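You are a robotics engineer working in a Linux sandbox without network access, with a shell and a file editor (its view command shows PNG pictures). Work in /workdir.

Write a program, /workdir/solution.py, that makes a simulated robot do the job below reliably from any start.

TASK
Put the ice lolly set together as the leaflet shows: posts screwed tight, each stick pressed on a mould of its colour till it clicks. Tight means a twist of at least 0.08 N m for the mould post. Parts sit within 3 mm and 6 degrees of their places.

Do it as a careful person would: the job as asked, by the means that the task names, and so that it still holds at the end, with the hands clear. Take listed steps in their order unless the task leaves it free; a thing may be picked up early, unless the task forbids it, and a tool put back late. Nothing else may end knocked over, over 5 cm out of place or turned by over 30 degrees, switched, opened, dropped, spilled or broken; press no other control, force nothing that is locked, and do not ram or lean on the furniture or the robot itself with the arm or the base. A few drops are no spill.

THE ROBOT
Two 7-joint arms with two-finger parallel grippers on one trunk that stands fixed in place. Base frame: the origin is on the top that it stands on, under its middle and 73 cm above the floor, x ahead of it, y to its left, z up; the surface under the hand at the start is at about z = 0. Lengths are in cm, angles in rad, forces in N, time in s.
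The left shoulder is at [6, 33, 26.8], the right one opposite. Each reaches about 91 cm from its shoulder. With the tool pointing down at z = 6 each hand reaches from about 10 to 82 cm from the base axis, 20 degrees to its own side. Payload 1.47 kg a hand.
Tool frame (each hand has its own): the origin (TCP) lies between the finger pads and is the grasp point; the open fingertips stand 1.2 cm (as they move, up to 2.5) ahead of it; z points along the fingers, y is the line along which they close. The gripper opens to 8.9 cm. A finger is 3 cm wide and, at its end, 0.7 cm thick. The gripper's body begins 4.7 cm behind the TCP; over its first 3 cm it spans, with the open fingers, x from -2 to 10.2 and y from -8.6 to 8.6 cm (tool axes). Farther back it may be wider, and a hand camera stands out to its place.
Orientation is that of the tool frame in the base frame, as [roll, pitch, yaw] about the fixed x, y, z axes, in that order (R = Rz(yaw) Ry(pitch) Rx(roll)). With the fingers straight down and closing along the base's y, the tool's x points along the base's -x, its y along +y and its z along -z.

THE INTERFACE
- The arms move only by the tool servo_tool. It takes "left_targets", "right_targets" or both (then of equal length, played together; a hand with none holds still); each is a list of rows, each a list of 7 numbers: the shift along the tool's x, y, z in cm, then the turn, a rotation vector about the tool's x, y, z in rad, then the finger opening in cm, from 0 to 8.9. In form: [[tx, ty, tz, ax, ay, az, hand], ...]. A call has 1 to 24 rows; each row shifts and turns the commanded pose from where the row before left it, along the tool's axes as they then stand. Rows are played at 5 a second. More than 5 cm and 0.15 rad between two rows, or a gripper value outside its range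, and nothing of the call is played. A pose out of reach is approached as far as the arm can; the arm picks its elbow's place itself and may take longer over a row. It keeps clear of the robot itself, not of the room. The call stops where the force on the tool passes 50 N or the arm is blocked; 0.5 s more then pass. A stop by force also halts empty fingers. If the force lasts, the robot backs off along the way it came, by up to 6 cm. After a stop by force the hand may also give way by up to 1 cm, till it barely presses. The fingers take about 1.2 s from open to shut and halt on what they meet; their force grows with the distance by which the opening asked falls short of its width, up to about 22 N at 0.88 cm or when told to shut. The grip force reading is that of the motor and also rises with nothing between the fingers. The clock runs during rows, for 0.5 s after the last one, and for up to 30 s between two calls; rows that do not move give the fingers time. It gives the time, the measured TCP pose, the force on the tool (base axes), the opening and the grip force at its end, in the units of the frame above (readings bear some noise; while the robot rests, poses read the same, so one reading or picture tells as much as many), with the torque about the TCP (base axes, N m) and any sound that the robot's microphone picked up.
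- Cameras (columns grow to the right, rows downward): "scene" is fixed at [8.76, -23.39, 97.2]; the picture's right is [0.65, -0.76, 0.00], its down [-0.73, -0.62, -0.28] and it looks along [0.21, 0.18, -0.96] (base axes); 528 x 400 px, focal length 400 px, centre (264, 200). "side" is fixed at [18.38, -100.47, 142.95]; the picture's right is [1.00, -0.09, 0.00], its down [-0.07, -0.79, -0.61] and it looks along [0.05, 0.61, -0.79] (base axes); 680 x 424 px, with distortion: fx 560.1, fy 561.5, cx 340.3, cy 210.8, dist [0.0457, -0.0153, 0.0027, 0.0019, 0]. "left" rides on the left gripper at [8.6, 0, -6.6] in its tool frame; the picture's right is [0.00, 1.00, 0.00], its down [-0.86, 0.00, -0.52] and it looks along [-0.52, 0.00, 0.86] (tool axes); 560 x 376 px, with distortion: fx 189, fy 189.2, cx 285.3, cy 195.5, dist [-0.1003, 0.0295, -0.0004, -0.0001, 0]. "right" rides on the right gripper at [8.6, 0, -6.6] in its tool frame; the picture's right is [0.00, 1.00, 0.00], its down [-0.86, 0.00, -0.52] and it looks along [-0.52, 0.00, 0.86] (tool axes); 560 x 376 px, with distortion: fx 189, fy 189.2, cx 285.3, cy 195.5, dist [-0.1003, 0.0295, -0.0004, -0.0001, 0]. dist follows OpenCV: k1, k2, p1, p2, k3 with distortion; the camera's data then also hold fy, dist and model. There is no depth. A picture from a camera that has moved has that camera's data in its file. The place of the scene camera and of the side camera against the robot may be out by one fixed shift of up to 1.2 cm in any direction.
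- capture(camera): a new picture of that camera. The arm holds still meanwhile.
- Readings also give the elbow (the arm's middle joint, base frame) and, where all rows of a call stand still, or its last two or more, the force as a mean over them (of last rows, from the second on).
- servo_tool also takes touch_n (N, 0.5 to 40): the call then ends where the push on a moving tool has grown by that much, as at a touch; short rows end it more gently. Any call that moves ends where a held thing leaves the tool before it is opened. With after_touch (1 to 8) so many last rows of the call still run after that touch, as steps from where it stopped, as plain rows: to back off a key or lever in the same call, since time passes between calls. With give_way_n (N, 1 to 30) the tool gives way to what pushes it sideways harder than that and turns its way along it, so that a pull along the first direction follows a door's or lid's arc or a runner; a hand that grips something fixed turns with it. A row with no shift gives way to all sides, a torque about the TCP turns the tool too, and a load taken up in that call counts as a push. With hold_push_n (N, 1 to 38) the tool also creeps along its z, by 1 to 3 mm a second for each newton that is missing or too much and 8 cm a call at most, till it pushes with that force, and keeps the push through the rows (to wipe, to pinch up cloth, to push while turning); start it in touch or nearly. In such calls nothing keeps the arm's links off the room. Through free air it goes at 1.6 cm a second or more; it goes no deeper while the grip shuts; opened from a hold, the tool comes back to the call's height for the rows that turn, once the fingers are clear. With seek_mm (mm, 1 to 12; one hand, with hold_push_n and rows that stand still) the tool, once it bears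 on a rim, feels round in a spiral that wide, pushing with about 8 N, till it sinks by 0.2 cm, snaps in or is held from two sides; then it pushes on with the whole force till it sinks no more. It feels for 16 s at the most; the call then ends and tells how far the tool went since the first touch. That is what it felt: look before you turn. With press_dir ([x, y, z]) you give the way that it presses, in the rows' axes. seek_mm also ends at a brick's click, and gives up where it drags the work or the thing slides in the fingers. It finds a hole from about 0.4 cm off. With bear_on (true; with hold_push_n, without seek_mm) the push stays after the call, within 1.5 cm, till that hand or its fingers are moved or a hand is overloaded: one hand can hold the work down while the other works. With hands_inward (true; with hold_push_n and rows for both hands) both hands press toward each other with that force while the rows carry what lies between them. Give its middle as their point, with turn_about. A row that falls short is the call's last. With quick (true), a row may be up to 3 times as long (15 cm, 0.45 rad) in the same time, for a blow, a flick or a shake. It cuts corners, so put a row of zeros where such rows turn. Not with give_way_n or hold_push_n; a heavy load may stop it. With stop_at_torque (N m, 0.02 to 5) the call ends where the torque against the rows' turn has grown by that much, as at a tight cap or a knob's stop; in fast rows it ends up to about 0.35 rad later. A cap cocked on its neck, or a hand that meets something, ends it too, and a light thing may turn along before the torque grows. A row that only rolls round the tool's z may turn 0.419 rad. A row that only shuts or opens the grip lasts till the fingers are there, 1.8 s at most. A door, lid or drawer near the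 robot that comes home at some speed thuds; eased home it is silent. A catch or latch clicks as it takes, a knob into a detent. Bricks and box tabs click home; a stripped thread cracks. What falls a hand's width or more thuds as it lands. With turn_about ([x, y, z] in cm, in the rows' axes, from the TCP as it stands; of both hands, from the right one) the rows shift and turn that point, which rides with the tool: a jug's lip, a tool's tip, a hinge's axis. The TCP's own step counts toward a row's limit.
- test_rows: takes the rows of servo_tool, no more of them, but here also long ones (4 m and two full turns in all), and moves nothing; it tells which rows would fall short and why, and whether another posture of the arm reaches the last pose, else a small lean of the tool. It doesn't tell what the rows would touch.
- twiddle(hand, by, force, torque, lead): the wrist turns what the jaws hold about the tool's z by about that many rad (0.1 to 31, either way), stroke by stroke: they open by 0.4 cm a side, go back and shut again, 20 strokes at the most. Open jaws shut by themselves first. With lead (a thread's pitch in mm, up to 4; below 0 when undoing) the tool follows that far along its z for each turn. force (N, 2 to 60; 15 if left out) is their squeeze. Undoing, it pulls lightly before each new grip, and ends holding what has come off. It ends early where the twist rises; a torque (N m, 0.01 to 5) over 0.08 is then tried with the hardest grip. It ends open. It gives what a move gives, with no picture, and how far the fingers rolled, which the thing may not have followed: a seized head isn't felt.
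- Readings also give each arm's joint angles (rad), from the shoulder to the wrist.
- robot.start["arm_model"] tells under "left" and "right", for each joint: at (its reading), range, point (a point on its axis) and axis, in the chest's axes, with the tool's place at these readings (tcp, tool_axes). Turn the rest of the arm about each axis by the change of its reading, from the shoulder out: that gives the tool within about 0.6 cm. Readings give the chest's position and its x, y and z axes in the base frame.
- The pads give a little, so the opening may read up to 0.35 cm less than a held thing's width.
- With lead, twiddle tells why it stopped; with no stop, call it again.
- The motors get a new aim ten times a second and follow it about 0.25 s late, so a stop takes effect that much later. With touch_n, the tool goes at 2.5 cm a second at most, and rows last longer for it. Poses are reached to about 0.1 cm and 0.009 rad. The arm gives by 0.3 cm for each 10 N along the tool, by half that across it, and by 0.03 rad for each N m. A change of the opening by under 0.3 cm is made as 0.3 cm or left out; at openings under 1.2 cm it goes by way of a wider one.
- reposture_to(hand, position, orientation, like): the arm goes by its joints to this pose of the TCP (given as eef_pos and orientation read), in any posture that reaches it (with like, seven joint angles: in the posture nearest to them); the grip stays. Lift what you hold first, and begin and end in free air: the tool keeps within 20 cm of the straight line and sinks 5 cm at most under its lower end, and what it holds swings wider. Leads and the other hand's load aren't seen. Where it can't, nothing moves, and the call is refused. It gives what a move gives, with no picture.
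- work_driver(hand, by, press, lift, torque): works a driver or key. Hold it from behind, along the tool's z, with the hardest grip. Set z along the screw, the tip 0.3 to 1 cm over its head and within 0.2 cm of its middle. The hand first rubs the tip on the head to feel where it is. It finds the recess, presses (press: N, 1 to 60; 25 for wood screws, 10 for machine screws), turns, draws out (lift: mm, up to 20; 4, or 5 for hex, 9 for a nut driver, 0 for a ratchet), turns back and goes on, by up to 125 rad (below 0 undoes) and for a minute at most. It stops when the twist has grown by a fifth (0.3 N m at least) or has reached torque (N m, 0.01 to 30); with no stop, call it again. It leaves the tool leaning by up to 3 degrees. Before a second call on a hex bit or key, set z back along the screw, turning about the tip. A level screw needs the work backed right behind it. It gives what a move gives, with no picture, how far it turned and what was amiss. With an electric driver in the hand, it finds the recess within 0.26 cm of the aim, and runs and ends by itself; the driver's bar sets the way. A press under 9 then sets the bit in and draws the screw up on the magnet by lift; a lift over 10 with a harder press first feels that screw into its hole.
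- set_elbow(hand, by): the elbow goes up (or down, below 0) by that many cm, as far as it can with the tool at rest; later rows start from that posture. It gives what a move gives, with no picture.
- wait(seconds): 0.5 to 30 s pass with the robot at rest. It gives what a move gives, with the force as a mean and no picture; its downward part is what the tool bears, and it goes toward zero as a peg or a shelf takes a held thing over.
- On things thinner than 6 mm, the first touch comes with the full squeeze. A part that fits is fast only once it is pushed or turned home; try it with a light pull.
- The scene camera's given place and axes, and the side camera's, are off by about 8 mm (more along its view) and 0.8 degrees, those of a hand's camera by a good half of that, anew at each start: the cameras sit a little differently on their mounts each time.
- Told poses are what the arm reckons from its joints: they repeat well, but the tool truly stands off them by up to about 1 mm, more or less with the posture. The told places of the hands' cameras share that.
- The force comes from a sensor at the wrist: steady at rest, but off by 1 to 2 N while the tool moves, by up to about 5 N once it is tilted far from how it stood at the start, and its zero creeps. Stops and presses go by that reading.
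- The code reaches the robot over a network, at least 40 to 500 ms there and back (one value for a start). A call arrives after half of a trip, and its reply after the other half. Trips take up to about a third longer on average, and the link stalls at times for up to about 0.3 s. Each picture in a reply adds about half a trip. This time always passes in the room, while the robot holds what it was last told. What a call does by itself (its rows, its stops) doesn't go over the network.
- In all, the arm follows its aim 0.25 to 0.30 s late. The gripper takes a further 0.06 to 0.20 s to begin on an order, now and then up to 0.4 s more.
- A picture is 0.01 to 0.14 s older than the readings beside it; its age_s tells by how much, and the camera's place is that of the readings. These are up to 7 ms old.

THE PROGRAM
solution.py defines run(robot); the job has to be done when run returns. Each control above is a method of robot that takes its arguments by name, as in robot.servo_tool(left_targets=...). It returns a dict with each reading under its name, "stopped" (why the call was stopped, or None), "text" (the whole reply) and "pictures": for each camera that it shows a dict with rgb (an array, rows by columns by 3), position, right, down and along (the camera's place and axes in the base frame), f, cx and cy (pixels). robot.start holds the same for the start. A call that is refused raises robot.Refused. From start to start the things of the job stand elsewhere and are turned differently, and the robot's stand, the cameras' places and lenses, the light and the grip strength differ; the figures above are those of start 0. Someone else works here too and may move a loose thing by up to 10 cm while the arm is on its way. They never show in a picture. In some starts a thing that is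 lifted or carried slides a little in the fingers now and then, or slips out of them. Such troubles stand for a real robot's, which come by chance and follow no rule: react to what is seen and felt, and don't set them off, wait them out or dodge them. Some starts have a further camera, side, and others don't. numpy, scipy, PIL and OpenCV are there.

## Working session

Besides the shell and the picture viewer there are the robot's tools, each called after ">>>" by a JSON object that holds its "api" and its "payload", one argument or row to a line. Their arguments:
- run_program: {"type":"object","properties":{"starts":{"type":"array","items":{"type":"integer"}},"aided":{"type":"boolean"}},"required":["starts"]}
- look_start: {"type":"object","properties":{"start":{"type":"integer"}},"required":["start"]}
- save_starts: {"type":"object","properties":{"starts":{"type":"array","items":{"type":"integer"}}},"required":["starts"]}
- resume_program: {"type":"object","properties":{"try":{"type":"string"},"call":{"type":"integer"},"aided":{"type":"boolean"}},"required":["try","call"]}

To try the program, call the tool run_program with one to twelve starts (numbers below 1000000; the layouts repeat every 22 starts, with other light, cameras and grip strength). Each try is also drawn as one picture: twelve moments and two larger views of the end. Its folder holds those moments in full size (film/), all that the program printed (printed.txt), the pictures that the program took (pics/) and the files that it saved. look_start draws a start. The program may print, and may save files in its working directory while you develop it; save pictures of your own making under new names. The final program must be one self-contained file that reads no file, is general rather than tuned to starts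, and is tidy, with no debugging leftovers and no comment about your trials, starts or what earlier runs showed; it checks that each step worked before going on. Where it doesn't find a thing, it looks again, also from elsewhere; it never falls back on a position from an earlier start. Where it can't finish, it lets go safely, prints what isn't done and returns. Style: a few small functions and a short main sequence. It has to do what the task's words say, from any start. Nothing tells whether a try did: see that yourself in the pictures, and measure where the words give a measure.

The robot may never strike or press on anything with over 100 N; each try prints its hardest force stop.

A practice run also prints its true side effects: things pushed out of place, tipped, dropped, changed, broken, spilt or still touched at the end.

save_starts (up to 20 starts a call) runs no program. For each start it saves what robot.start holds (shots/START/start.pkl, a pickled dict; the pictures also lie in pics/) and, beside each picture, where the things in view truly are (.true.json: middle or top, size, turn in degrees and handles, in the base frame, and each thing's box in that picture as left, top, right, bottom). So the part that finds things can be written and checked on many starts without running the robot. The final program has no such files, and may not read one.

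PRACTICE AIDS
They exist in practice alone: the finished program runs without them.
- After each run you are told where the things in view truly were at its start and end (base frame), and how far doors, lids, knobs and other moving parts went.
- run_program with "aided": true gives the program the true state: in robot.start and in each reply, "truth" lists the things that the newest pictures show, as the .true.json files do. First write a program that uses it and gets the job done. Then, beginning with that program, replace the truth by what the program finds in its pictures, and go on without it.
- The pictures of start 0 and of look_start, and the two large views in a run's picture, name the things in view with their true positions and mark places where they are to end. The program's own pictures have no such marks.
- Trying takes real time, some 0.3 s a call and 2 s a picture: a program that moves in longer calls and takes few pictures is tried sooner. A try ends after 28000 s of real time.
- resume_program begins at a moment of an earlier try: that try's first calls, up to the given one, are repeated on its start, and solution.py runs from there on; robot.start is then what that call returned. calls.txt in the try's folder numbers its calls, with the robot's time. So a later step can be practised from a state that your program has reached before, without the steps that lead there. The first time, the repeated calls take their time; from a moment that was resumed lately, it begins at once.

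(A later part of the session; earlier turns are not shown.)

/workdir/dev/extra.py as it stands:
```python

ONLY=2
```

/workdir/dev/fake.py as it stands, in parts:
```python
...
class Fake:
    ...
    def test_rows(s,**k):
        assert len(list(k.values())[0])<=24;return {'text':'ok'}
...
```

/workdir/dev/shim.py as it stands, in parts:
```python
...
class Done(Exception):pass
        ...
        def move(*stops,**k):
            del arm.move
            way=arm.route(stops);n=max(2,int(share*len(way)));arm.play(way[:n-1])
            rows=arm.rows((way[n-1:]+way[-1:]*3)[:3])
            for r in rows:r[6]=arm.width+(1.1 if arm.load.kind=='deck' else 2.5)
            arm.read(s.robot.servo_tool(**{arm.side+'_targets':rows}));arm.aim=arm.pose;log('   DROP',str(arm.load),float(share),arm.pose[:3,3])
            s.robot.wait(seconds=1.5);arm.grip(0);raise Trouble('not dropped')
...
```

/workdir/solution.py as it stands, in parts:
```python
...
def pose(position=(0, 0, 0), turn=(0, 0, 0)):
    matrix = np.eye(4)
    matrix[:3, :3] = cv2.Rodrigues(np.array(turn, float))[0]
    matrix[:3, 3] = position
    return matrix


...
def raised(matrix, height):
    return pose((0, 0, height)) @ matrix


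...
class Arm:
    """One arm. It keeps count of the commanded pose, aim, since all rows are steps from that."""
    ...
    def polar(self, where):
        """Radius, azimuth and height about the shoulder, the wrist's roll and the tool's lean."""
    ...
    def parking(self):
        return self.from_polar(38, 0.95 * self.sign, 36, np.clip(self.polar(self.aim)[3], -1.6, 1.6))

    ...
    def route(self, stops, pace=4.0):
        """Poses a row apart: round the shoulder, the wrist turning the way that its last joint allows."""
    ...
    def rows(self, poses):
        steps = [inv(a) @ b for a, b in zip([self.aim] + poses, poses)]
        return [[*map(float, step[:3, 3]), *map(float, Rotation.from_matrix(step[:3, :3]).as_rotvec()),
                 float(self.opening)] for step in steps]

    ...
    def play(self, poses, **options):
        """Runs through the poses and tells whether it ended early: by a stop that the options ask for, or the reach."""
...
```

View /workdir/dev/ends_073.png

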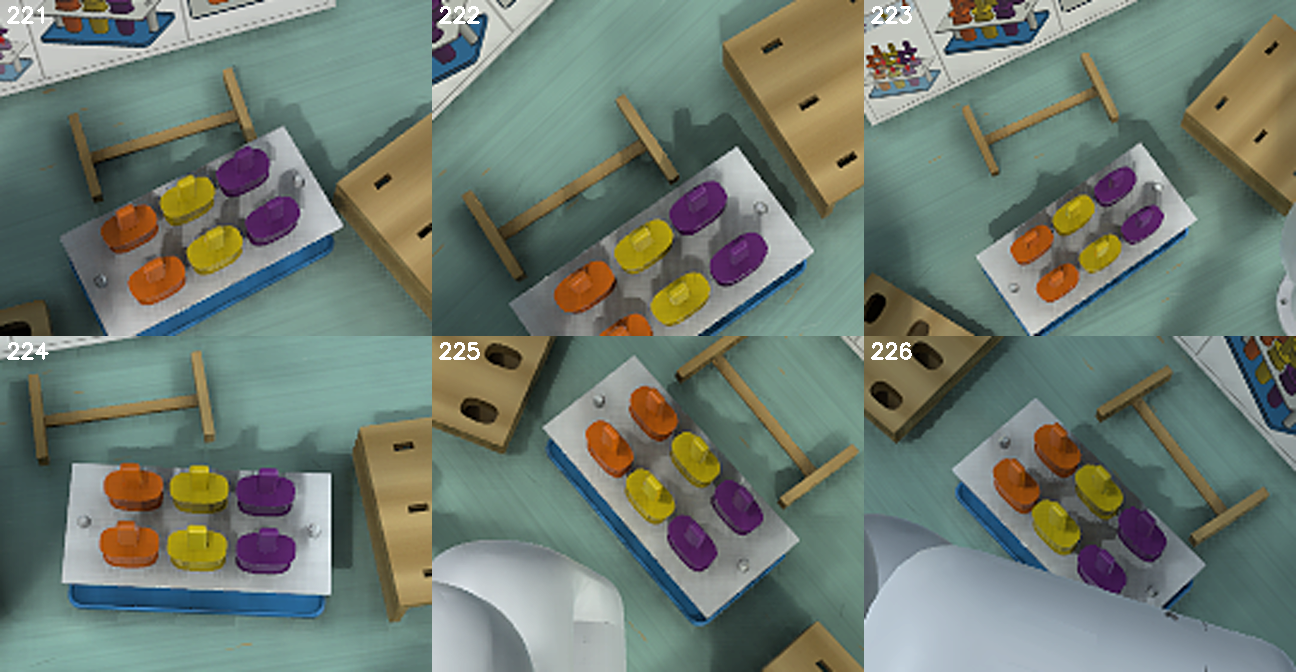

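>>> {"api": "run_program", "payload": {
  "starts": [227,228,229,230,231,232,233,234],
  "aided": false
}}

```text
start 227: the program ran to its end; ended at 656 s after 461 calls; force stops 0; side effects: none; picture: runs/074_start227/film.png
truly, at the start (base frame, cm): mould base middle [22.7, -20.9, 1.0], turned -85.0 degrees; mould deck middle [41.6, -23.4, 2.2], turned -90.0 degrees; lolly mould middle [11.3, -3.1, 4.8], turned -84.0 degrees; lolly mould middle [16.3, 6.5, 4.8], turned -84.0 degrees; lolly mould middle [10.4, 5.8, 4.8], turned -84.0 degrees; lolly mould middle [23.3, -1.8, 4.8], turned -84.0 degrees; lolly mould middle [22.3, 7.1, 4.8], turned -84.0 degrees; lolly mould middle [17.3, -2.5, 4.8], turned -84.0 degrees; mould post middle [39.1, -8.5, 3.7], turned 111.0 degrees; mould post middle [38.8, -42.4, 3.7], turned 95.0 degrees; lolly stick middle [30.1, -39.8, 5.9], turned -90.0 degrees; lolly stick middle [24.1, -48.8, 5.9], turned -90.0 degrees; lolly stick middle [30.1, -48.8, 5.9], turned -90.0 degrees; lolly stick middle [18.1, -39.7, 5.9], turned -90.0 degrees; lolly stick middle [18.1, -48.7, 5.9], turned -90.0 degrees; lolly stick middle [24.1, -39.8, 5.9], turned -90.0 degrees
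truly, at the end (base frame, cm): mould base middle [25.3, -20.6, 1.0], turned -75.0 degrees; mould deck middle [25.3, -20.6, 7.2], turned -76.0 degrees; lolly mould middle [26.4, -14.5, 5.6], turned -78.0 degrees; lolly mould middle [21.5, -15.9, 5.6], turned -76.0 degrees; lolly mould middle [22.8, -21.3, 5.6], turned -75.0 degrees; lolly mould middle [27.8, -20.1, 5.6], turned -75.0 degrees; lolly mould middle [24.2, -26.7, 5.6], turned -76.0 degrees; lolly mould middle [29.3, -25.5, 5.6], turned -75.0 degrees; mould post middle [22.8, -11.0, 4.5], turned 150.0 degrees; mould post middle [27.8, -30.2, 4.5], turned 118.0 degrees; lolly stick middle [21.5, -15.9, 9.3], turned -75.0 degrees; lolly stick middle [26.4, -14.6, 9.3], turned -75.0 degrees; lolly stick middle [22.9, -21.4, 9.3], turned -76.0 degrees; lolly stick middle [27.8, -20.2, 9.3], turned -76.0 degrees; lolly stick middle [24.3, -26.8, 9.3], turned -76.0 degrees; lolly stick middle [29.3, -25.5, 9.3], turned -75.0 degrees

start 228: the program ran to its end; ended at 786 s after 447 calls; force stops 0; side effects: none; picture: runs/074_start228/film.png
truly, at the start (base frame, cm): mould base middle [24.3, -32.7, 1.0], turned -102.0 degrees; mould deck middle [43.3, -30.9, 2.2], turned -91.0 degrees; lolly mould middle [18.6, -9.6, 4.8], turned -102.0 degrees; lolly mould middle [26.4, -2.1, 4.8], turned -102.0 degrees; lolly mould middle [20.5, -0.8, 4.8], turned -102.0 degrees; lolly mould middle [30.3, -12.2, 4.8], turned -102.0 degrees; lolly mould middle [32.2, -3.4, 4.8], turned -102.0 degrees; lolly mould middle [24.4, -10.9, 4.8], turned -102.0 degrees; mould post middle [40.9, -6.8, 3.7], turned 66.0 degrees; mould post middle [47.4, -46.9, 3.7], turned 87.0 degrees; lolly stick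 middle [26.1, -52.2, 5.9], turned -96.0 degrees; lolly stick middle [19.3, -60.5, 5.9], turned -96.0 degrees; lolly stick middle [25.2, -61.1, 5.9], turned -96.0 degrees; lolly stick middle [14.2, -51.0, 5.9], turned -96.0 degrees; lolly stick middle [13.3, -60.0, 5.9], turned -96.0 degrees; lolly stick middle [20.1, -51.6, 5.9], turned -96.0 degrees
truly, at the end (base frame, cm): mould base middle [26.4, -32.9, 1.0], turned -89.0 degrees; mould deck middle [26.4, -32.9, 7.2], turned -90.0 degrees; lolly mould middle [23.6, -27.3, 5.6], turned -90.0 degrees; lolly mould middle [28.9, -27.4, 5.6], turned -89.0 degrees; lolly mould middle [23.7, -32.9, 5.6], turned -90.0 degrees; lolly mould middle [29.0, -32.8, 5.6], turned -90.0 degrees; lolly mould middle [23.8, -38.5, 5.6], turned -89.0 degrees; lolly mould middle [29.0, -38.4, 5.6], turned -90.0 degrees; mould post middle [26.2, -23.0, 4.5], turned 46.0 degrees; mould post middle [26.5, -42.8, 4.5], turned 62.0 degrees; lolly stick middle [28.9, -27.3, 9.3], turned -89.0 degrees; lolly stick middle [23.7, -27.2, 9.3], turned -89.0 degrees; lolly stick middle [23.7, -32.8, 9.3], turned -89.0 degrees; lolly stick middle [29.0, -32.9, 9.3], turned -90.0 degrees; lolly stick middle [29.0, -38.5, 9.3], turned -90.0 degrees; lolly stick middle [23.8, -38.6, 9.3], turned -90.0 degrees

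start 229: the program ran to its end; ended at 643 s after 439 calls; force stops 0; side effects: none; picture: runs/074_start229/film.png
truly, at the start (base frame, cm): mould base middle [24.8, -11.9, 1.0], turned -80.0 degrees; mould deck middle [42.7, -9.1, 2.2], turned -87.0 degrees; lolly mould middle [16.3, 6.7, 4.8], turned -68.0 degrees; lolly mould middle [18.5, 17.3, 4.8], turned -68.0 degrees; lolly mould middle [12.9, 15.0, 4.8], turned -68.0 degrees; lolly mould middle [27.4, 11.2, 4.8], turned -68.0 degrees; lolly mould middle [24.0, 19.5, 4.8], turned -68.0 degrees; lolly mould middle [21.9, 8.9, 4.8], turned -68.0 degrees; mould post middle [44.5, 8.4, 3.7], turned 93.0 degrees; mould post middle [41.3, -23.5, 3.7], turned 84.0 degrees; lolly stick middle [39.3, -33.8, 5.9], turned -86.0 degrees; lolly stick middle [34.0, -43.2, 5.9], turned -86.0 degrees; lolly stick middle [40.0, -42.7, 5.9], turned -86.0 degrees; lolly stick middle [27.4, -34.6, 5.9], turned -86.0 degrees; lolly stick middle [28.0, -43.6, 5.9], turned -86.0 degrees; lolly stick middle [33.3, -34.2, 5.9], turned -86.0 degrees
truly, at the end (base frame, cm): mould base middle [25.1, -12.5, 1.0], turned -76.0 degrees; mould deck middle [25.1, -12.6, 7.2], turned -75.0 degrees; lolly mould middle [21.2, -7.9, 5.6], turned -76.0 degrees; lolly mould middle [26.3, -6.5, 5.6], turned -75.0 degrees; lolly mould middle [27.7, -12.0, 5.6], turned -75.0 degrees; lolly mould middle [22.6, -13.3, 5.6], turned -75.0 degrees; lolly mould middle [29.1, -17.3, 5.6], turned -76.0 degrees; lolly mould middle [24.1, -18.7, 5.6], turned -75.0 degrees; mould post middle [22.7, -2.9, 4.5], turned 92.0 degrees; mould post middle [27.6, -22.1, 4.5], turned 106.0 degrees; lolly stick middle [21.2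, -7.8, 9.3], turned -76.0 degrees; lolly stick middle [26.3, -6.5, 9.3], turned -75.0 degrees; lolly stick middle [22.6, -13.3, 9.3], turned -76.0 degrees; lolly stick middle [27.7, -11.9, 9.3], turned -76.0 degrees; lolly stick middle [29.1, -17.2, 9.3], turned -75.0 degrees; lolly stick middle [24.1, -18.7, 9.3], turned -76.0 degrees
The hands are not parked, as the left arm fell short by 3.1 cm.

start 230: the program ran to its end; ended at 805 s after 460 calls; force stops 0; side effects: none; picture: runs/074_start230/film.png
truly, at the start (base frame, cm): mould base middle [22.5, -35.3, 1.0], turned -94.0 degrees; mould deck middle [37.3, -36.0, 2.2], turned -87.0 degrees; lolly mould middle [15.7, -16.1, 4.8], turned -87.0 degrees; lolly mould middle [21.3, -6.9, 4.8], turned -87.0 degrees; lolly mould middle [15.3, -7.1, 4.8], turned -87.0 degrees; lolly mould middle [27.7, -15.6, 4.8], turned -87.0 degrees; lolly mould middle [27.3, -6.6, 4.8], turned -87.0 degrees; lolly mould middle [21.7, -15.9, 4.8], turned -87.0 degrees; mould post middle [39.5, -15.7, 3.7], turned 108.0 degrees; mould post middle [35.6, -56.0, 3.7], turned 92.0 degrees; lolly stick middle [17.1, -55.3, 5.9], turned -98.0 degrees; lolly stick middle [9.9, -63.4, 5.9], turned -98.0 degrees; lolly stick middle [15.9, -64.2, 5.9], turned -98.0 degrees; lolly stick middle [5.2, -53.7, 5.9], turned -98.0 degrees; lolly stick middle [4.0, -62.6, 5.9], turned -98.0 degrees; lolly stick middle [11.1, -54.5, 5.9], turned -98.0 degrees
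truly, at the end (base frame, cm): mould base middle [25.1, -34.0, 1.0], turned -88.0 degrees; mould deck middle [25.1, -34.0, 7.2], turned -88.0 degrees; lolly mould middle [27.5, -28.2, 5.6], turned -88.0 degrees; lolly mould middle [22.2, -28.5, 5.6], turned -88.0 degrees; lolly mould middle [27.7, -33.8, 5.6], turned -88.0 degrees; lolly mould middle [22.5, -34.1, 5.6], turned -88.0 degrees; lolly mould middle [22.8, -39.6, 5.6], turned -88.0 degrees; lolly mould middle [27.9, -39.5, 5.6], turned -87.0 degrees; mould post middle [24.7, -24.2, 4.5], turned 87.0 degrees; mould post middle [25.5, -43.9, 4.5], turned 95.0 degrees; lolly stick middle [27.5, -28.1, 9.3], turned -88.0 degrees; lolly stick middle [22.3, -28.4, 9.3], turned -87.0 degrees; lolly stick middle [27.7, -33.7, 9.3], turned -88.0 degrees; lolly stick middle [22.5, -34.0, 9.3], turned -88.0 degrees; lolly stick middle [27.9, -39.4, 9.3], turned -88.0 degrees; lolly stick middle [22.8, -39.6, 9.3], turned -87.0 degrees

start 231: the program ran to its end; ended at 741 s after 456 calls; force stops 0; side effects: none; picture: runs/074_start231/film.png
truly, at the start (base frame, cm): mould base middle [22.1, -0.4, 1.0], turned -89.0 degrees; mould deck middle [41.3, -2.5, 2.2], turned -80.0 degrees; lolly mould middle [23.4, 19.2, 4.8], turned -99.0 degrees; lolly mould middle [30.7, 27.2, 4.8], turned -99.0 degrees; lolly mould middle [24.8, 28.1, 4.8], turned -99.0 degrees; lolly mould middle [35.2, 17.4, 4.8], turned -99.0 degrees; lolly mould middle [36.6, 26.3, 4.8], turned -99.0 degrees; lolly mould middle [29.3, 18.3, 4.8], turned -99.0 degrees; mould post middle [47.4, 13.4, 3.7], turned 79.0 degrees; mould post middle [42.1, -20.0, 3.7], turned 121.0 degrees; lolly stick middle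 [32.6, -21.8, 5.9], turned -79.0 degrees; lolly stick middle [28.5, -31.7, 5.9], turned -79.0 degrees; lolly stick middle [34.4, -30.6, 5.9], turned -79.0 degrees; lolly stick middle [20.9, -24.1, 5.9], turned -79.0 degrees; lolly stick middle [22.6, -32.9, 5.9], turned -79.0 degrees; lolly stick middle [26.8, -22.9, 5.9], turned -79.0 degrees
truly, at the end (base frame, cm): mould base middle [24.1, -1.3, 1.0], turned -90.0 degrees; mould deck middle [24.1, -1.4, 7.2], turned -90.0 degrees; lolly mould middle [26.6, 4.1, 5.6], turned -89.0 degrees; lolly mould middle [21.5, 4.1, 5.6], turned -90.0 degrees; lolly mould middle [26.8, -1.5, 5.6], turned -90.0 degrees; lolly mould middle [21.5, -1.5, 5.6], turned -89.0 degrees; lolly mould middle [21.5, -7.1, 5.6], turned -89.0 degrees; lolly mould middle [26.7, -7.1, 5.6], turned -89.0 degrees; mould post middle [24.0, 8.6, 4.5], turned 78.0 degrees; mould post middle [24.2, -11.2, 4.5], turned 172.0 degrees; lolly stick middle [26.6, 4.2, 9.3], turned -89.0 degrees; lolly stick middle [21.4, 4.1, 9.3], turned -89.0 degrees; lolly stick middle [26.7, -1.5, 9.3], turned -90.0 degrees; lolly stick middle [21.5, -1.4, 9.3], turned 90.0 degrees; lolly stick middle [26.7, -7.0, 9.3], turned -89.0 degrees; lolly stick middle [21.5, -7.2, 9.3], turned -89.0 degrees

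start 232: the program ran to its end; ended at 697 s after 447 calls; force stops 0; side effects: none; picture: runs/074_start232/film.png
truly, at the start (base frame, cm): mould base middle [23.2, -33.7, 1.0], turned -60.0 degrees; mould deck middle [41.5, -29.1, 2.2], turned -92.0 degrees; lolly mould middle [15.6, -6.2, 4.8], turned -99.0 degrees; lolly mould middle [23.0, 1.7, 4.8], turned -99.0 degrees; lolly mould middle [17.0, 2.6, 4.8], turned -99.0 degrees; lolly mould middle [27.4, -8.2, 4.8], turned -99.0 degrees; lolly mould middle [28.9, 0.7, 4.8], turned -99.0 degrees; lolly mould middle [21.5, -7.2, 4.8], turned -99.0 degrees; mould post middle [43.9, -14.0, 3.7], turned 89.0 degrees; mould post middle [41.7, -46.2, 3.7], turned 59.0 degrees; lolly stick middle [23.1, -53.7, 5.9], turned -84.0 degrees; lolly stick middle [18.1, -63.2, 5.9], turned -84.0 degrees; lolly stick middle [24.1, -62.6, 5.9], turned -84.0 degrees; lolly stick middle [11.2, -54.9, 5.9], turned -84.0 degrees; lolly stick middle [12.1, -63.8, 5.9], turned -84.0 degrees; lolly stick middle [17.2, -54.3, 5.9], turned -84.0 degrees
truly, at the end (base frame, cm): mould base middle [28.0, -33.0, 1.0], turned -72.0 degrees; mould deck middle [28.0, -33.0, 7.2], turned -72.0 degrees; lolly mould middle [28.7, -26.8, 5.6], turned -72.0 degrees; lolly mould middle [23.8, -28.5, 5.6], turned -72.0 degrees; lolly mould middle [25.6, -33.9, 5.6], turned 109.0 degrees; lolly mould middle [30.4, -32.1, 5.6], turned -74.0 degrees; lolly mould middle [32.2, -37.6, 5.6], turned 108.0 degrees; lolly mould middle [27.3, -39.2, 5.6], turned 110.0 degrees; mould post middle [24.9, -23.6, 4.5], turned 120.0 degrees; mould post middle [31.1, -42.4, 4.5], turned 73.0 degrees; lolly stick middle [23.8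, -28.5, 9.3], turned -72.0 degrees; lolly stick middle [28.7, -26.9, 9.3], turned -72.0 degrees; lolly stick middle [30.4, -32.1, 9.3], turned -71.0 degrees; lolly stick middle [25.6, -33.9, 9.3], turned -71.0 degrees; lolly stick middle [32.2, -37.6, 9.3], turned -72.0 degrees; lolly stick middle [27.3, -39.3, 9.3], turned -73.0 degrees

start 233: the program ran to its end; ended at 717 s after 461 calls; force stops 0; side effects: none; picture: runs/074_start233/film.png
truly, at the start (base frame, cm): mould base middle [22.7, -23.2, 1.0], turned -100.0 degrees; mould deck middle [40.8, -22.3, 2.2], turned -88.0 degrees; lolly mould middle [14.9, 0.9, 4.8], turned -70.0 degrees; lolly mould middle [17.5, 11.4, 4.8], turned -70.0 degrees; lolly mould middle [11.9, 9.4, 4.8], turned -70.0 degrees; lolly mould middle [26.2, 5.0, 4.8], turned -70.0 degrees; lolly mould middle [23.1, 13.5, 4.8], turned -70.0 degrees; lolly mould middle [20.6, 3.0, 4.8], turned -70.0 degrees; mould post middle [44.8, -1.2, 3.7], turned 82.0 degrees; mould post middle [46.4, -41.1, 3.7], turned 79.0 degrees; lolly stick middle [29.7, -41.9, 5.9], turned -86.0 degrees; lolly stick middle [24.4, -51.3, 5.9], turned -86.0 degrees; lolly stick middle [30.4, -50.9, 5.9], turned -86.0 degrees; lolly stick middle [17.7, -42.7, 5.9], turned -86.0 degrees; lolly stick middle [18.4, -51.7, 5.9], turned -86.0 degrees; lolly stick middle [23.7, -42.3, 5.9], turned -86.0 degrees
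truly, at the end (base frame, cm): mould base middle [26.4, -23.0, 1.0], turned -80.0 degrees; mould deck middle [26.4, -23.0, 7.2], turned -80.0 degrees; lolly mould middle [22.9, -18.1, 5.6], turned -80.0 degrees; lolly mould middle [28.1, -17.1, 5.6], turned -80.0 degrees; lolly mould middle [23.9, -23.4, 5.6], turned -80.0 degrees; lolly mould middle [29.0, -22.7, 5.6], turned -80.0 degrees; lolly mould middle [24.9, -28.9, 5.6], turned -80.0 degrees; lolly mould middle [29.9, -28.1, 5.6], turned -80.0 degrees; mould post middle [24.7, -13.2, 4.5], turned 76.0 degrees; mould post middle [28.1, -32.7, 4.5], turned 67.0 degrees; lolly stick middle [28.1, -17.0, 9.3], turned -80.0 degrees; lolly stick middle [22.9, -18.0, 9.3], turned -80.0 degrees; lolly stick middle [23.9, -23.5, 9.3], turned -80.0 degrees; lolly stick middle [29.0, -22.8, 9.3], turned -81.0 degrees; lolly stick middle [24.9, -29.0, 9.3], turned -81.0 degrees; lolly stick middle [29.9, -28.2, 9.3], turned -80.0 degrees

start 234: the program ran to its end; ended at 843 s after 455 calls; force stops 0; side effects: none; picture: runs/074_start234/film.png
truly, at the start (base frame, cm): mould base middle [29.4, 0.5, 1.0], turned -92.0 degrees; mould deck middle [43.0, -1.0, 2.2], turned -90.0 degrees; lolly mould middle [19.1, 20.5, 4.8], turned -100.0 degrees; lolly mould middle [26.6, 28.3, 4.8], turned -100.0 degrees; lolly mould middle [20.7, 29.4, 4.8], turned -100.0 degrees; lolly mould middle [30.9, 18.4, 4.8], turned -100.0 degrees; lolly mould middle [32.5, 27.2, 4.8], turned -100.0 degrees; lolly mould middle [25.0, 19.5, 4.8], turned -100.0 degrees; mould post middle [47.1, 16.9, 3.7], turned 62.0 degrees; mould post middle [35.5, -15.6, 3.7], turned 101.0 degrees; lolly stick middle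 [33.1, -22.2, 5.9], turned -80.0 degrees; lolly stick middle [28.8, -32.1, 5.9], turned -80.0 degrees; lolly stick middle [34.7, -31.1, 5.9], turned -80.0 degrees; lolly stick middle [21.3, -24.3, 5.9], turned -80.0 degrees; lolly stick middle [22.9, -33.2, 5.9], turned -80.0 degrees; lolly stick middle [27.2, -23.3, 5.9], turned -80.0 degrees
truly, at the end (base frame, cm): mould base middle [30.2, 0.5, 1.0], turned -89.0 degrees; mould deck middle [30.2, 0.4, 7.2], turned -89.0 degrees; lolly mould middle [32.7, 6.0, 5.6], turned -89.0 degrees; lolly mould middle [27.5, 6.0, 5.6], turned -90.0 degrees; lolly mould middle [32.7, 0.5, 5.6], turned -89.0 degrees; lolly mould middle [27.7, 0.3, 5.6], turned -90.0 degrees; lolly mould middle [27.7, -5.3, 5.6], turned -90.0 degrees; lolly mould middle [32.9, -5.3, 5.6], turned -90.0 degrees; mould post middle [30.1, 10.4, 4.5], turned 39.0 degrees; mould post middle [30.2, -9.4, 4.5], turned 102.0 degrees; lolly stick middle [27.6, 6.1, 9.3], turned -90.0 degrees; lolly stick middle [32.7, 6.1, 9.3], turned -90.0 degrees; lolly stick middle [27.7, 0.2, 9.3], turned -90.0 degrees; lolly stick middle [32.7, 0.4, 9.3], turned -90.0 degrees; lolly stick middle [32.9, -5.3, 9.3], turned -90.0 degrees; lolly stick middle [27.7, -5.3, 9.3], turned -90.0 degrees
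```

View /workdir/runs/074_start229/film.png

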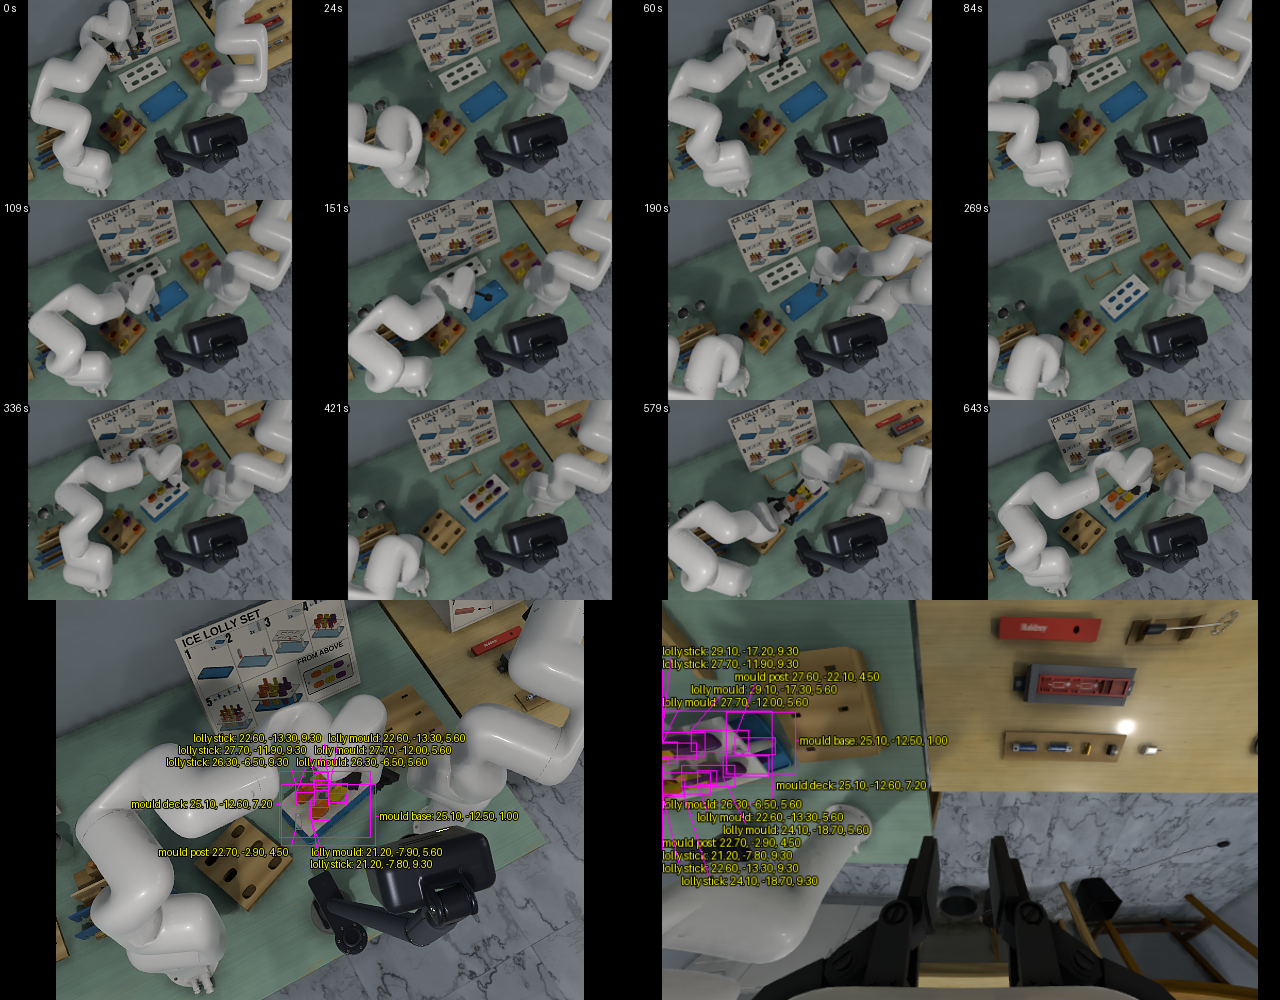

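```bash
cd /workdir && tail -32 runs/074_start229/calls.txt; ls runs/074_start229/pics | tail -12; ls dev; ls dev/src 2>/dev/null; cat dev/resume.sh; cat dev/build.sh
```

```text
408 590.6 s servo_tool
409 591.9 s servo_tool
410 593.1 s servo_tool
411 593.1 s capture
412 595.0 s wait
413 595.8 s servo_tool
414 596.9 s servo_tool
415 598.1 s servo_tool
416 602.5 s servo_tool
417 604.0 s reposture_to
418 605.6 s wait
419 606.4 s servo_tool
420 607.2 s servo_tool
421 608.5 s servo_tool
422 613.9 s servo_tool
423 615.6 s reposture_to
424 621.1 s servo_tool
425 624.9 s servo_tool
426 625.0 s capture
427 628.3 s servo_tool
428 628.3 s capture
429 631.6 s servo_tool
430 631.7 s capture
431 634.4 s servo_tool
432 634.4 s capture
433 637.1 s wait
434 638.6 s wait
435 639.5 s servo_tool
436 640.3 s servo_tool
437 641.3 s servo_tool
438 642.2 s set_elbow
439 643.1 s servo_tool
452_right.json
452_right.png
459_right.json
459_right.png
475_left.json
475_left.png
477_left.json
477_left.png
479_left.json
479_left.png
481_left.json
481_left.png
basepath.py
build.sh
cam0.py
data.py
droplab.py
drops.sh
e1.py
e10.py
e11.py
e12.py
e13.py
e2.py
e3.py
e4.py
e5.py
e6.py
e7.py
e8.py
e9.py
ends.py
ends_073.png
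extra.py
fake.py
kin0.py
lib0.py
mont.py
play.txt
probe_post.py
probe_press.py
resume.sh
s1.py
s10.py
s11.py
s12.py
s13.py
s14.py
s15.py
s16.py
s17.py
s2.py
s3.py
s4.py
s5.py
s6.py
s7.py
s8.py
s9.py
shim.py
show.py
showp.py
strokes.txt
sum.sh
surv.py
t1.py
t2.py
t3.py
t4.py
t5.py
t6.py
t7.py
tab.py
twist.txt
v1.py
v2.py
v3.py
v4.py
v5.py
v6.py
v7.py
v8.py
v9.py
vis.py
w1.py
w10.py
w11.py
w2.py
w3.py
w4.py
w5.py
w6.py
w7.py
w8.py
w9.py
watch.py
yaws.py
yaws2.py
yaws3.py
#!/bin/bash
# dev/resume.sh <run folder> <call> [python lines]: builds solution.py with that saved state
cd /workdir
python3 - "$@" <<'PY'
import sys,base64
open('dev/extra.py','w').write('\n'+(f"STATE={base64.b64encode(open(f'runs/{sys.argv[1]}/state_{sys.argv[2]}.pkl','rb').read())!r}\n" if sys.argv[1]!='-' else '')+'\n'.join(sys.argv[3:])+'\n')
PY
dev/build.sh dev/shim.py dev/extra.py
#!/bin/bash
# usage: build.sh [extra files appended after the program]
cd /workdir; cat src/a_base.py src/b_vision.py src/c_plan.py src/d_bench.py src/e_job.py "$@" > solution.py; python -m py_compile solution.py && wc -l solution.py
```

```bash
cd /workdir && cp solution.py old/solution_074.py && cat > dev/p_lift.py <<'EOF'

def run(robot):
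    arm, other = Arm(robot, 'left'), Arm(robot, 'right')
    np.set_printoptions(precision=2, suppress=True)
    print('left', arm.pose[:3, 3], arm.polar(arm.pose), arm.joints, robot.start['left_elbow'])
    print('right', other.pose[:3, 3], other.joints, robot.start['right_elbow'])
    print(robot.test_rows(left_targets=arm.rows(arm.route([raised(arm.aim, 7)], 1)))['text'])
    print(robot.test_rows(left_targets=arm.rows(arm.route([raised(arm.aim, 3), arm.parking()], 5)[:24]))['text'])
    arm.play(arm.route([raised(arm.aim, 7)]))
    print(arm.text)
EOF
dev/build.sh dev/p_lift.py; sed -n 30,75p runs/074_start232/calls.txt | tr '\n' ';'
```

```text
1287 solution.py
30 64.9 s servo_tool;31 65.0 s capture;32 67.8 s servo_tool;33 67.9 s capture;34 76.4 s servo_tool;35 79.7 s servo_tool;36 81.0 s reposture_to;37 84.7 s servo_tool;38 86.5 s servo_tool;39 89.0 s servo_tool;40 90.1 s servo_tool;41 91.6 s servo_tool;42 91.7 s capture;43 93.4 s servo_tool;44 95.3 s servo_tool;45 96.8 s servo_tool;46 97.8 s servo_tool;47 99.3 s servo_tool;48 99.4 s capture;49 99.8 s test_rows;50 100.0 s test_rows;51 100.2 s test_rows;52 100.3 s test_rows;53 104.7 s servo_tool;54 104.8 s capture;55 105.9 s servo_tool;56 108.4 s servo_tool;57 110.1 s servo_tool;58 111.6 s servo_tool;59 112.9 s servo_tool;60 114.6 s servo_tool;61 116.1 s servo_tool;62 117.4 s servo_tool;63 119.6 s servo_tool;64 120.7 s servo_tool;65 120.8 s capture;66 122.0 s servo_tool;67 126.1 s servo_tool;68 127.2 s servo_tool;69 130.1 s servo_tool;70 131.0 s servo_tool;71 132.3 s servo_tool;72 135.0 s servo_tool;73 136.3 s servo_tool;74 137.4 s servo_tool;75 140.3 s servo_tool;
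```

>>> {"api": "resume_program", "payload": {
  "try": "074_start229",
  "call": 436
}}

```text
start 229: the program ran to its end; ended at 641 s after 3 calls; force stops 0; side effects: none; picture: runs/075_start229/film.png
truly, at the start (base frame, cm): mould base middle [24.8, -11.9, 1.0], turned -80.0 degrees; mould deck middle [42.7, -9.1, 2.2], turned -87.0 degrees; lolly mould middle [16.3, 6.7, 4.8], turned -68.0 degrees; lolly mould middle [18.5, 17.3, 4.8], turned -68.0 degrees; lolly mould middle [12.9, 15.0, 4.8], turned -68.0 degrees; lolly mould middle [27.4, 11.2, 4.8], turned -68.0 degrees; lolly mould middle [24.0, 19.5, 4.8], turned -68.0 degrees; lolly mould middle [21.9, 8.9, 4.8], turned -68.0 degrees; mould post middle [44.5, 8.4, 3.7], turned 93.0 degrees; mould post middle [41.3, -23.5, 3.7], turned 84.0 degrees; lolly stick middle [39.3, -33.8, 5.9], turned -86.0 degrees; lolly stick middle [34.0, -43.2, 5.9], turned -86.0 degrees; lolly stick middle [40.0, -42.7, 5.9], turned -86.0 degrees; lolly stick middle [27.4, -34.6, 5.9], turned -86.0 degrees; lolly stick middle [28.0, -43.6, 5.9], turned -86.0 degrees; lolly stick middle [33.3, -34.2, 5.9], turned -86.0 degrees
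truly, at the end (base frame, cm): mould base middle [25.1, -12.5, 1.0], turned -76.0 degrees; mould deck middle [25.1, -12.6, 7.2], turned -75.0 degrees; lolly mould middle [21.2, -7.9, 5.6], turned -76.0 degrees; lolly mould middle [26.3, -6.5, 5.6], turned -75.0 degrees; lolly mould middle [27.7, -12.0, 5.6], turned -75.0 degrees; lolly mould middle [22.6, -13.3, 5.6], turned -75.0 degrees; lolly mould middle [29.1, -17.3, 5.6], turned -76.0 degrees; lolly mould middle [24.1, -18.7, 5.6], turned -75.0 degrees; mould post middle [22.7, -2.9, 4.5], turned 92.0 degrees; mould post middle [27.6, -22.1, 4.5], turned 106.0 degrees; lolly stick middle [21.2, -7.8, 9.3], turned -76.0 degrees; lolly stick middle [26.3, -6.5, 9.3], turned -75.0 degrees; lolly stick middle [22.6, -13.3, 9.3], turned -76.0 degrees; lolly stick middle [27.7, -11.9, 9.3], turned -76.0 degrees; lolly stick middle [29.1, -17.2, 9.3], turned -75.0 degrees; lolly stick middle [24.1, -18.7, 9.3], turned -76.0 degrees
left [ 18.77 -14.67  20.08] [49.35 -1.31 20.08  0.54  0.    0.  ] [0.4, 0.176, 0.955, 1.991, -0.162, 1.052, 0.66] [11.8, 25.88, 55.1]
right [ 28.08 -63.9   35.98] [-0.929, -0.328, -0.017, 1.993, -0.005, 1.475, -0.948] [3.3, -29.49, 56.19]
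left hand would fall short: row 5, 6, 7, 8 (row 5: the arm would meet the other arm; short by 0.3 cm and 0.0 rad; another posture of the arm reaches the last pose)
every row is in reach
t: 641.5
left_eef_pos: [18.7, -14.63, 24.06]
left_orientation: [3.14, 0.002, -0.77]
left_wrist_force: [0.0, 0.0, 0.0]
left_moment: [0.02, 0.01, 0.0]
left_grip_width: 8.89
left_finger_force: 0.0
left_joint angles: [0.384, 0.119, 0.965, 1.922, -0.103, 1.154, 0.618]
left_elbow: [10.32, 26.6, 55.5]
left hand out of reach, approached as far as the arm can: row 2 (row 2: the arm would meet the other arm; short by 3.1 cm and 0.0 rad)
right_eef_pos: [28.08, -63.9, 35.98]
right_orientation: [3.142, 0.0, 0.003]
right_wrist_force: [-0.2, 0.2, 0.0]
right_moment: [-0.03, -0.03, 0.0]
right_grip_width: 3.0
right_finger_force: 0.1
right_joint angles: [-0.929, -0.328, -0.017, 1.993, -0.005, 1.475, -0.948]
right_elbow: [3.3, -29.49, 56.19]
left joints allow a turn about the tool's z of: [0.698, 0.0]
chest position: [0.0, 0.01, 26.82]
chest axes: [[1.0, 0.0, 0.0], [0.0, 1.0, 0.0], [0.0, 0.0, 1.0]]
```

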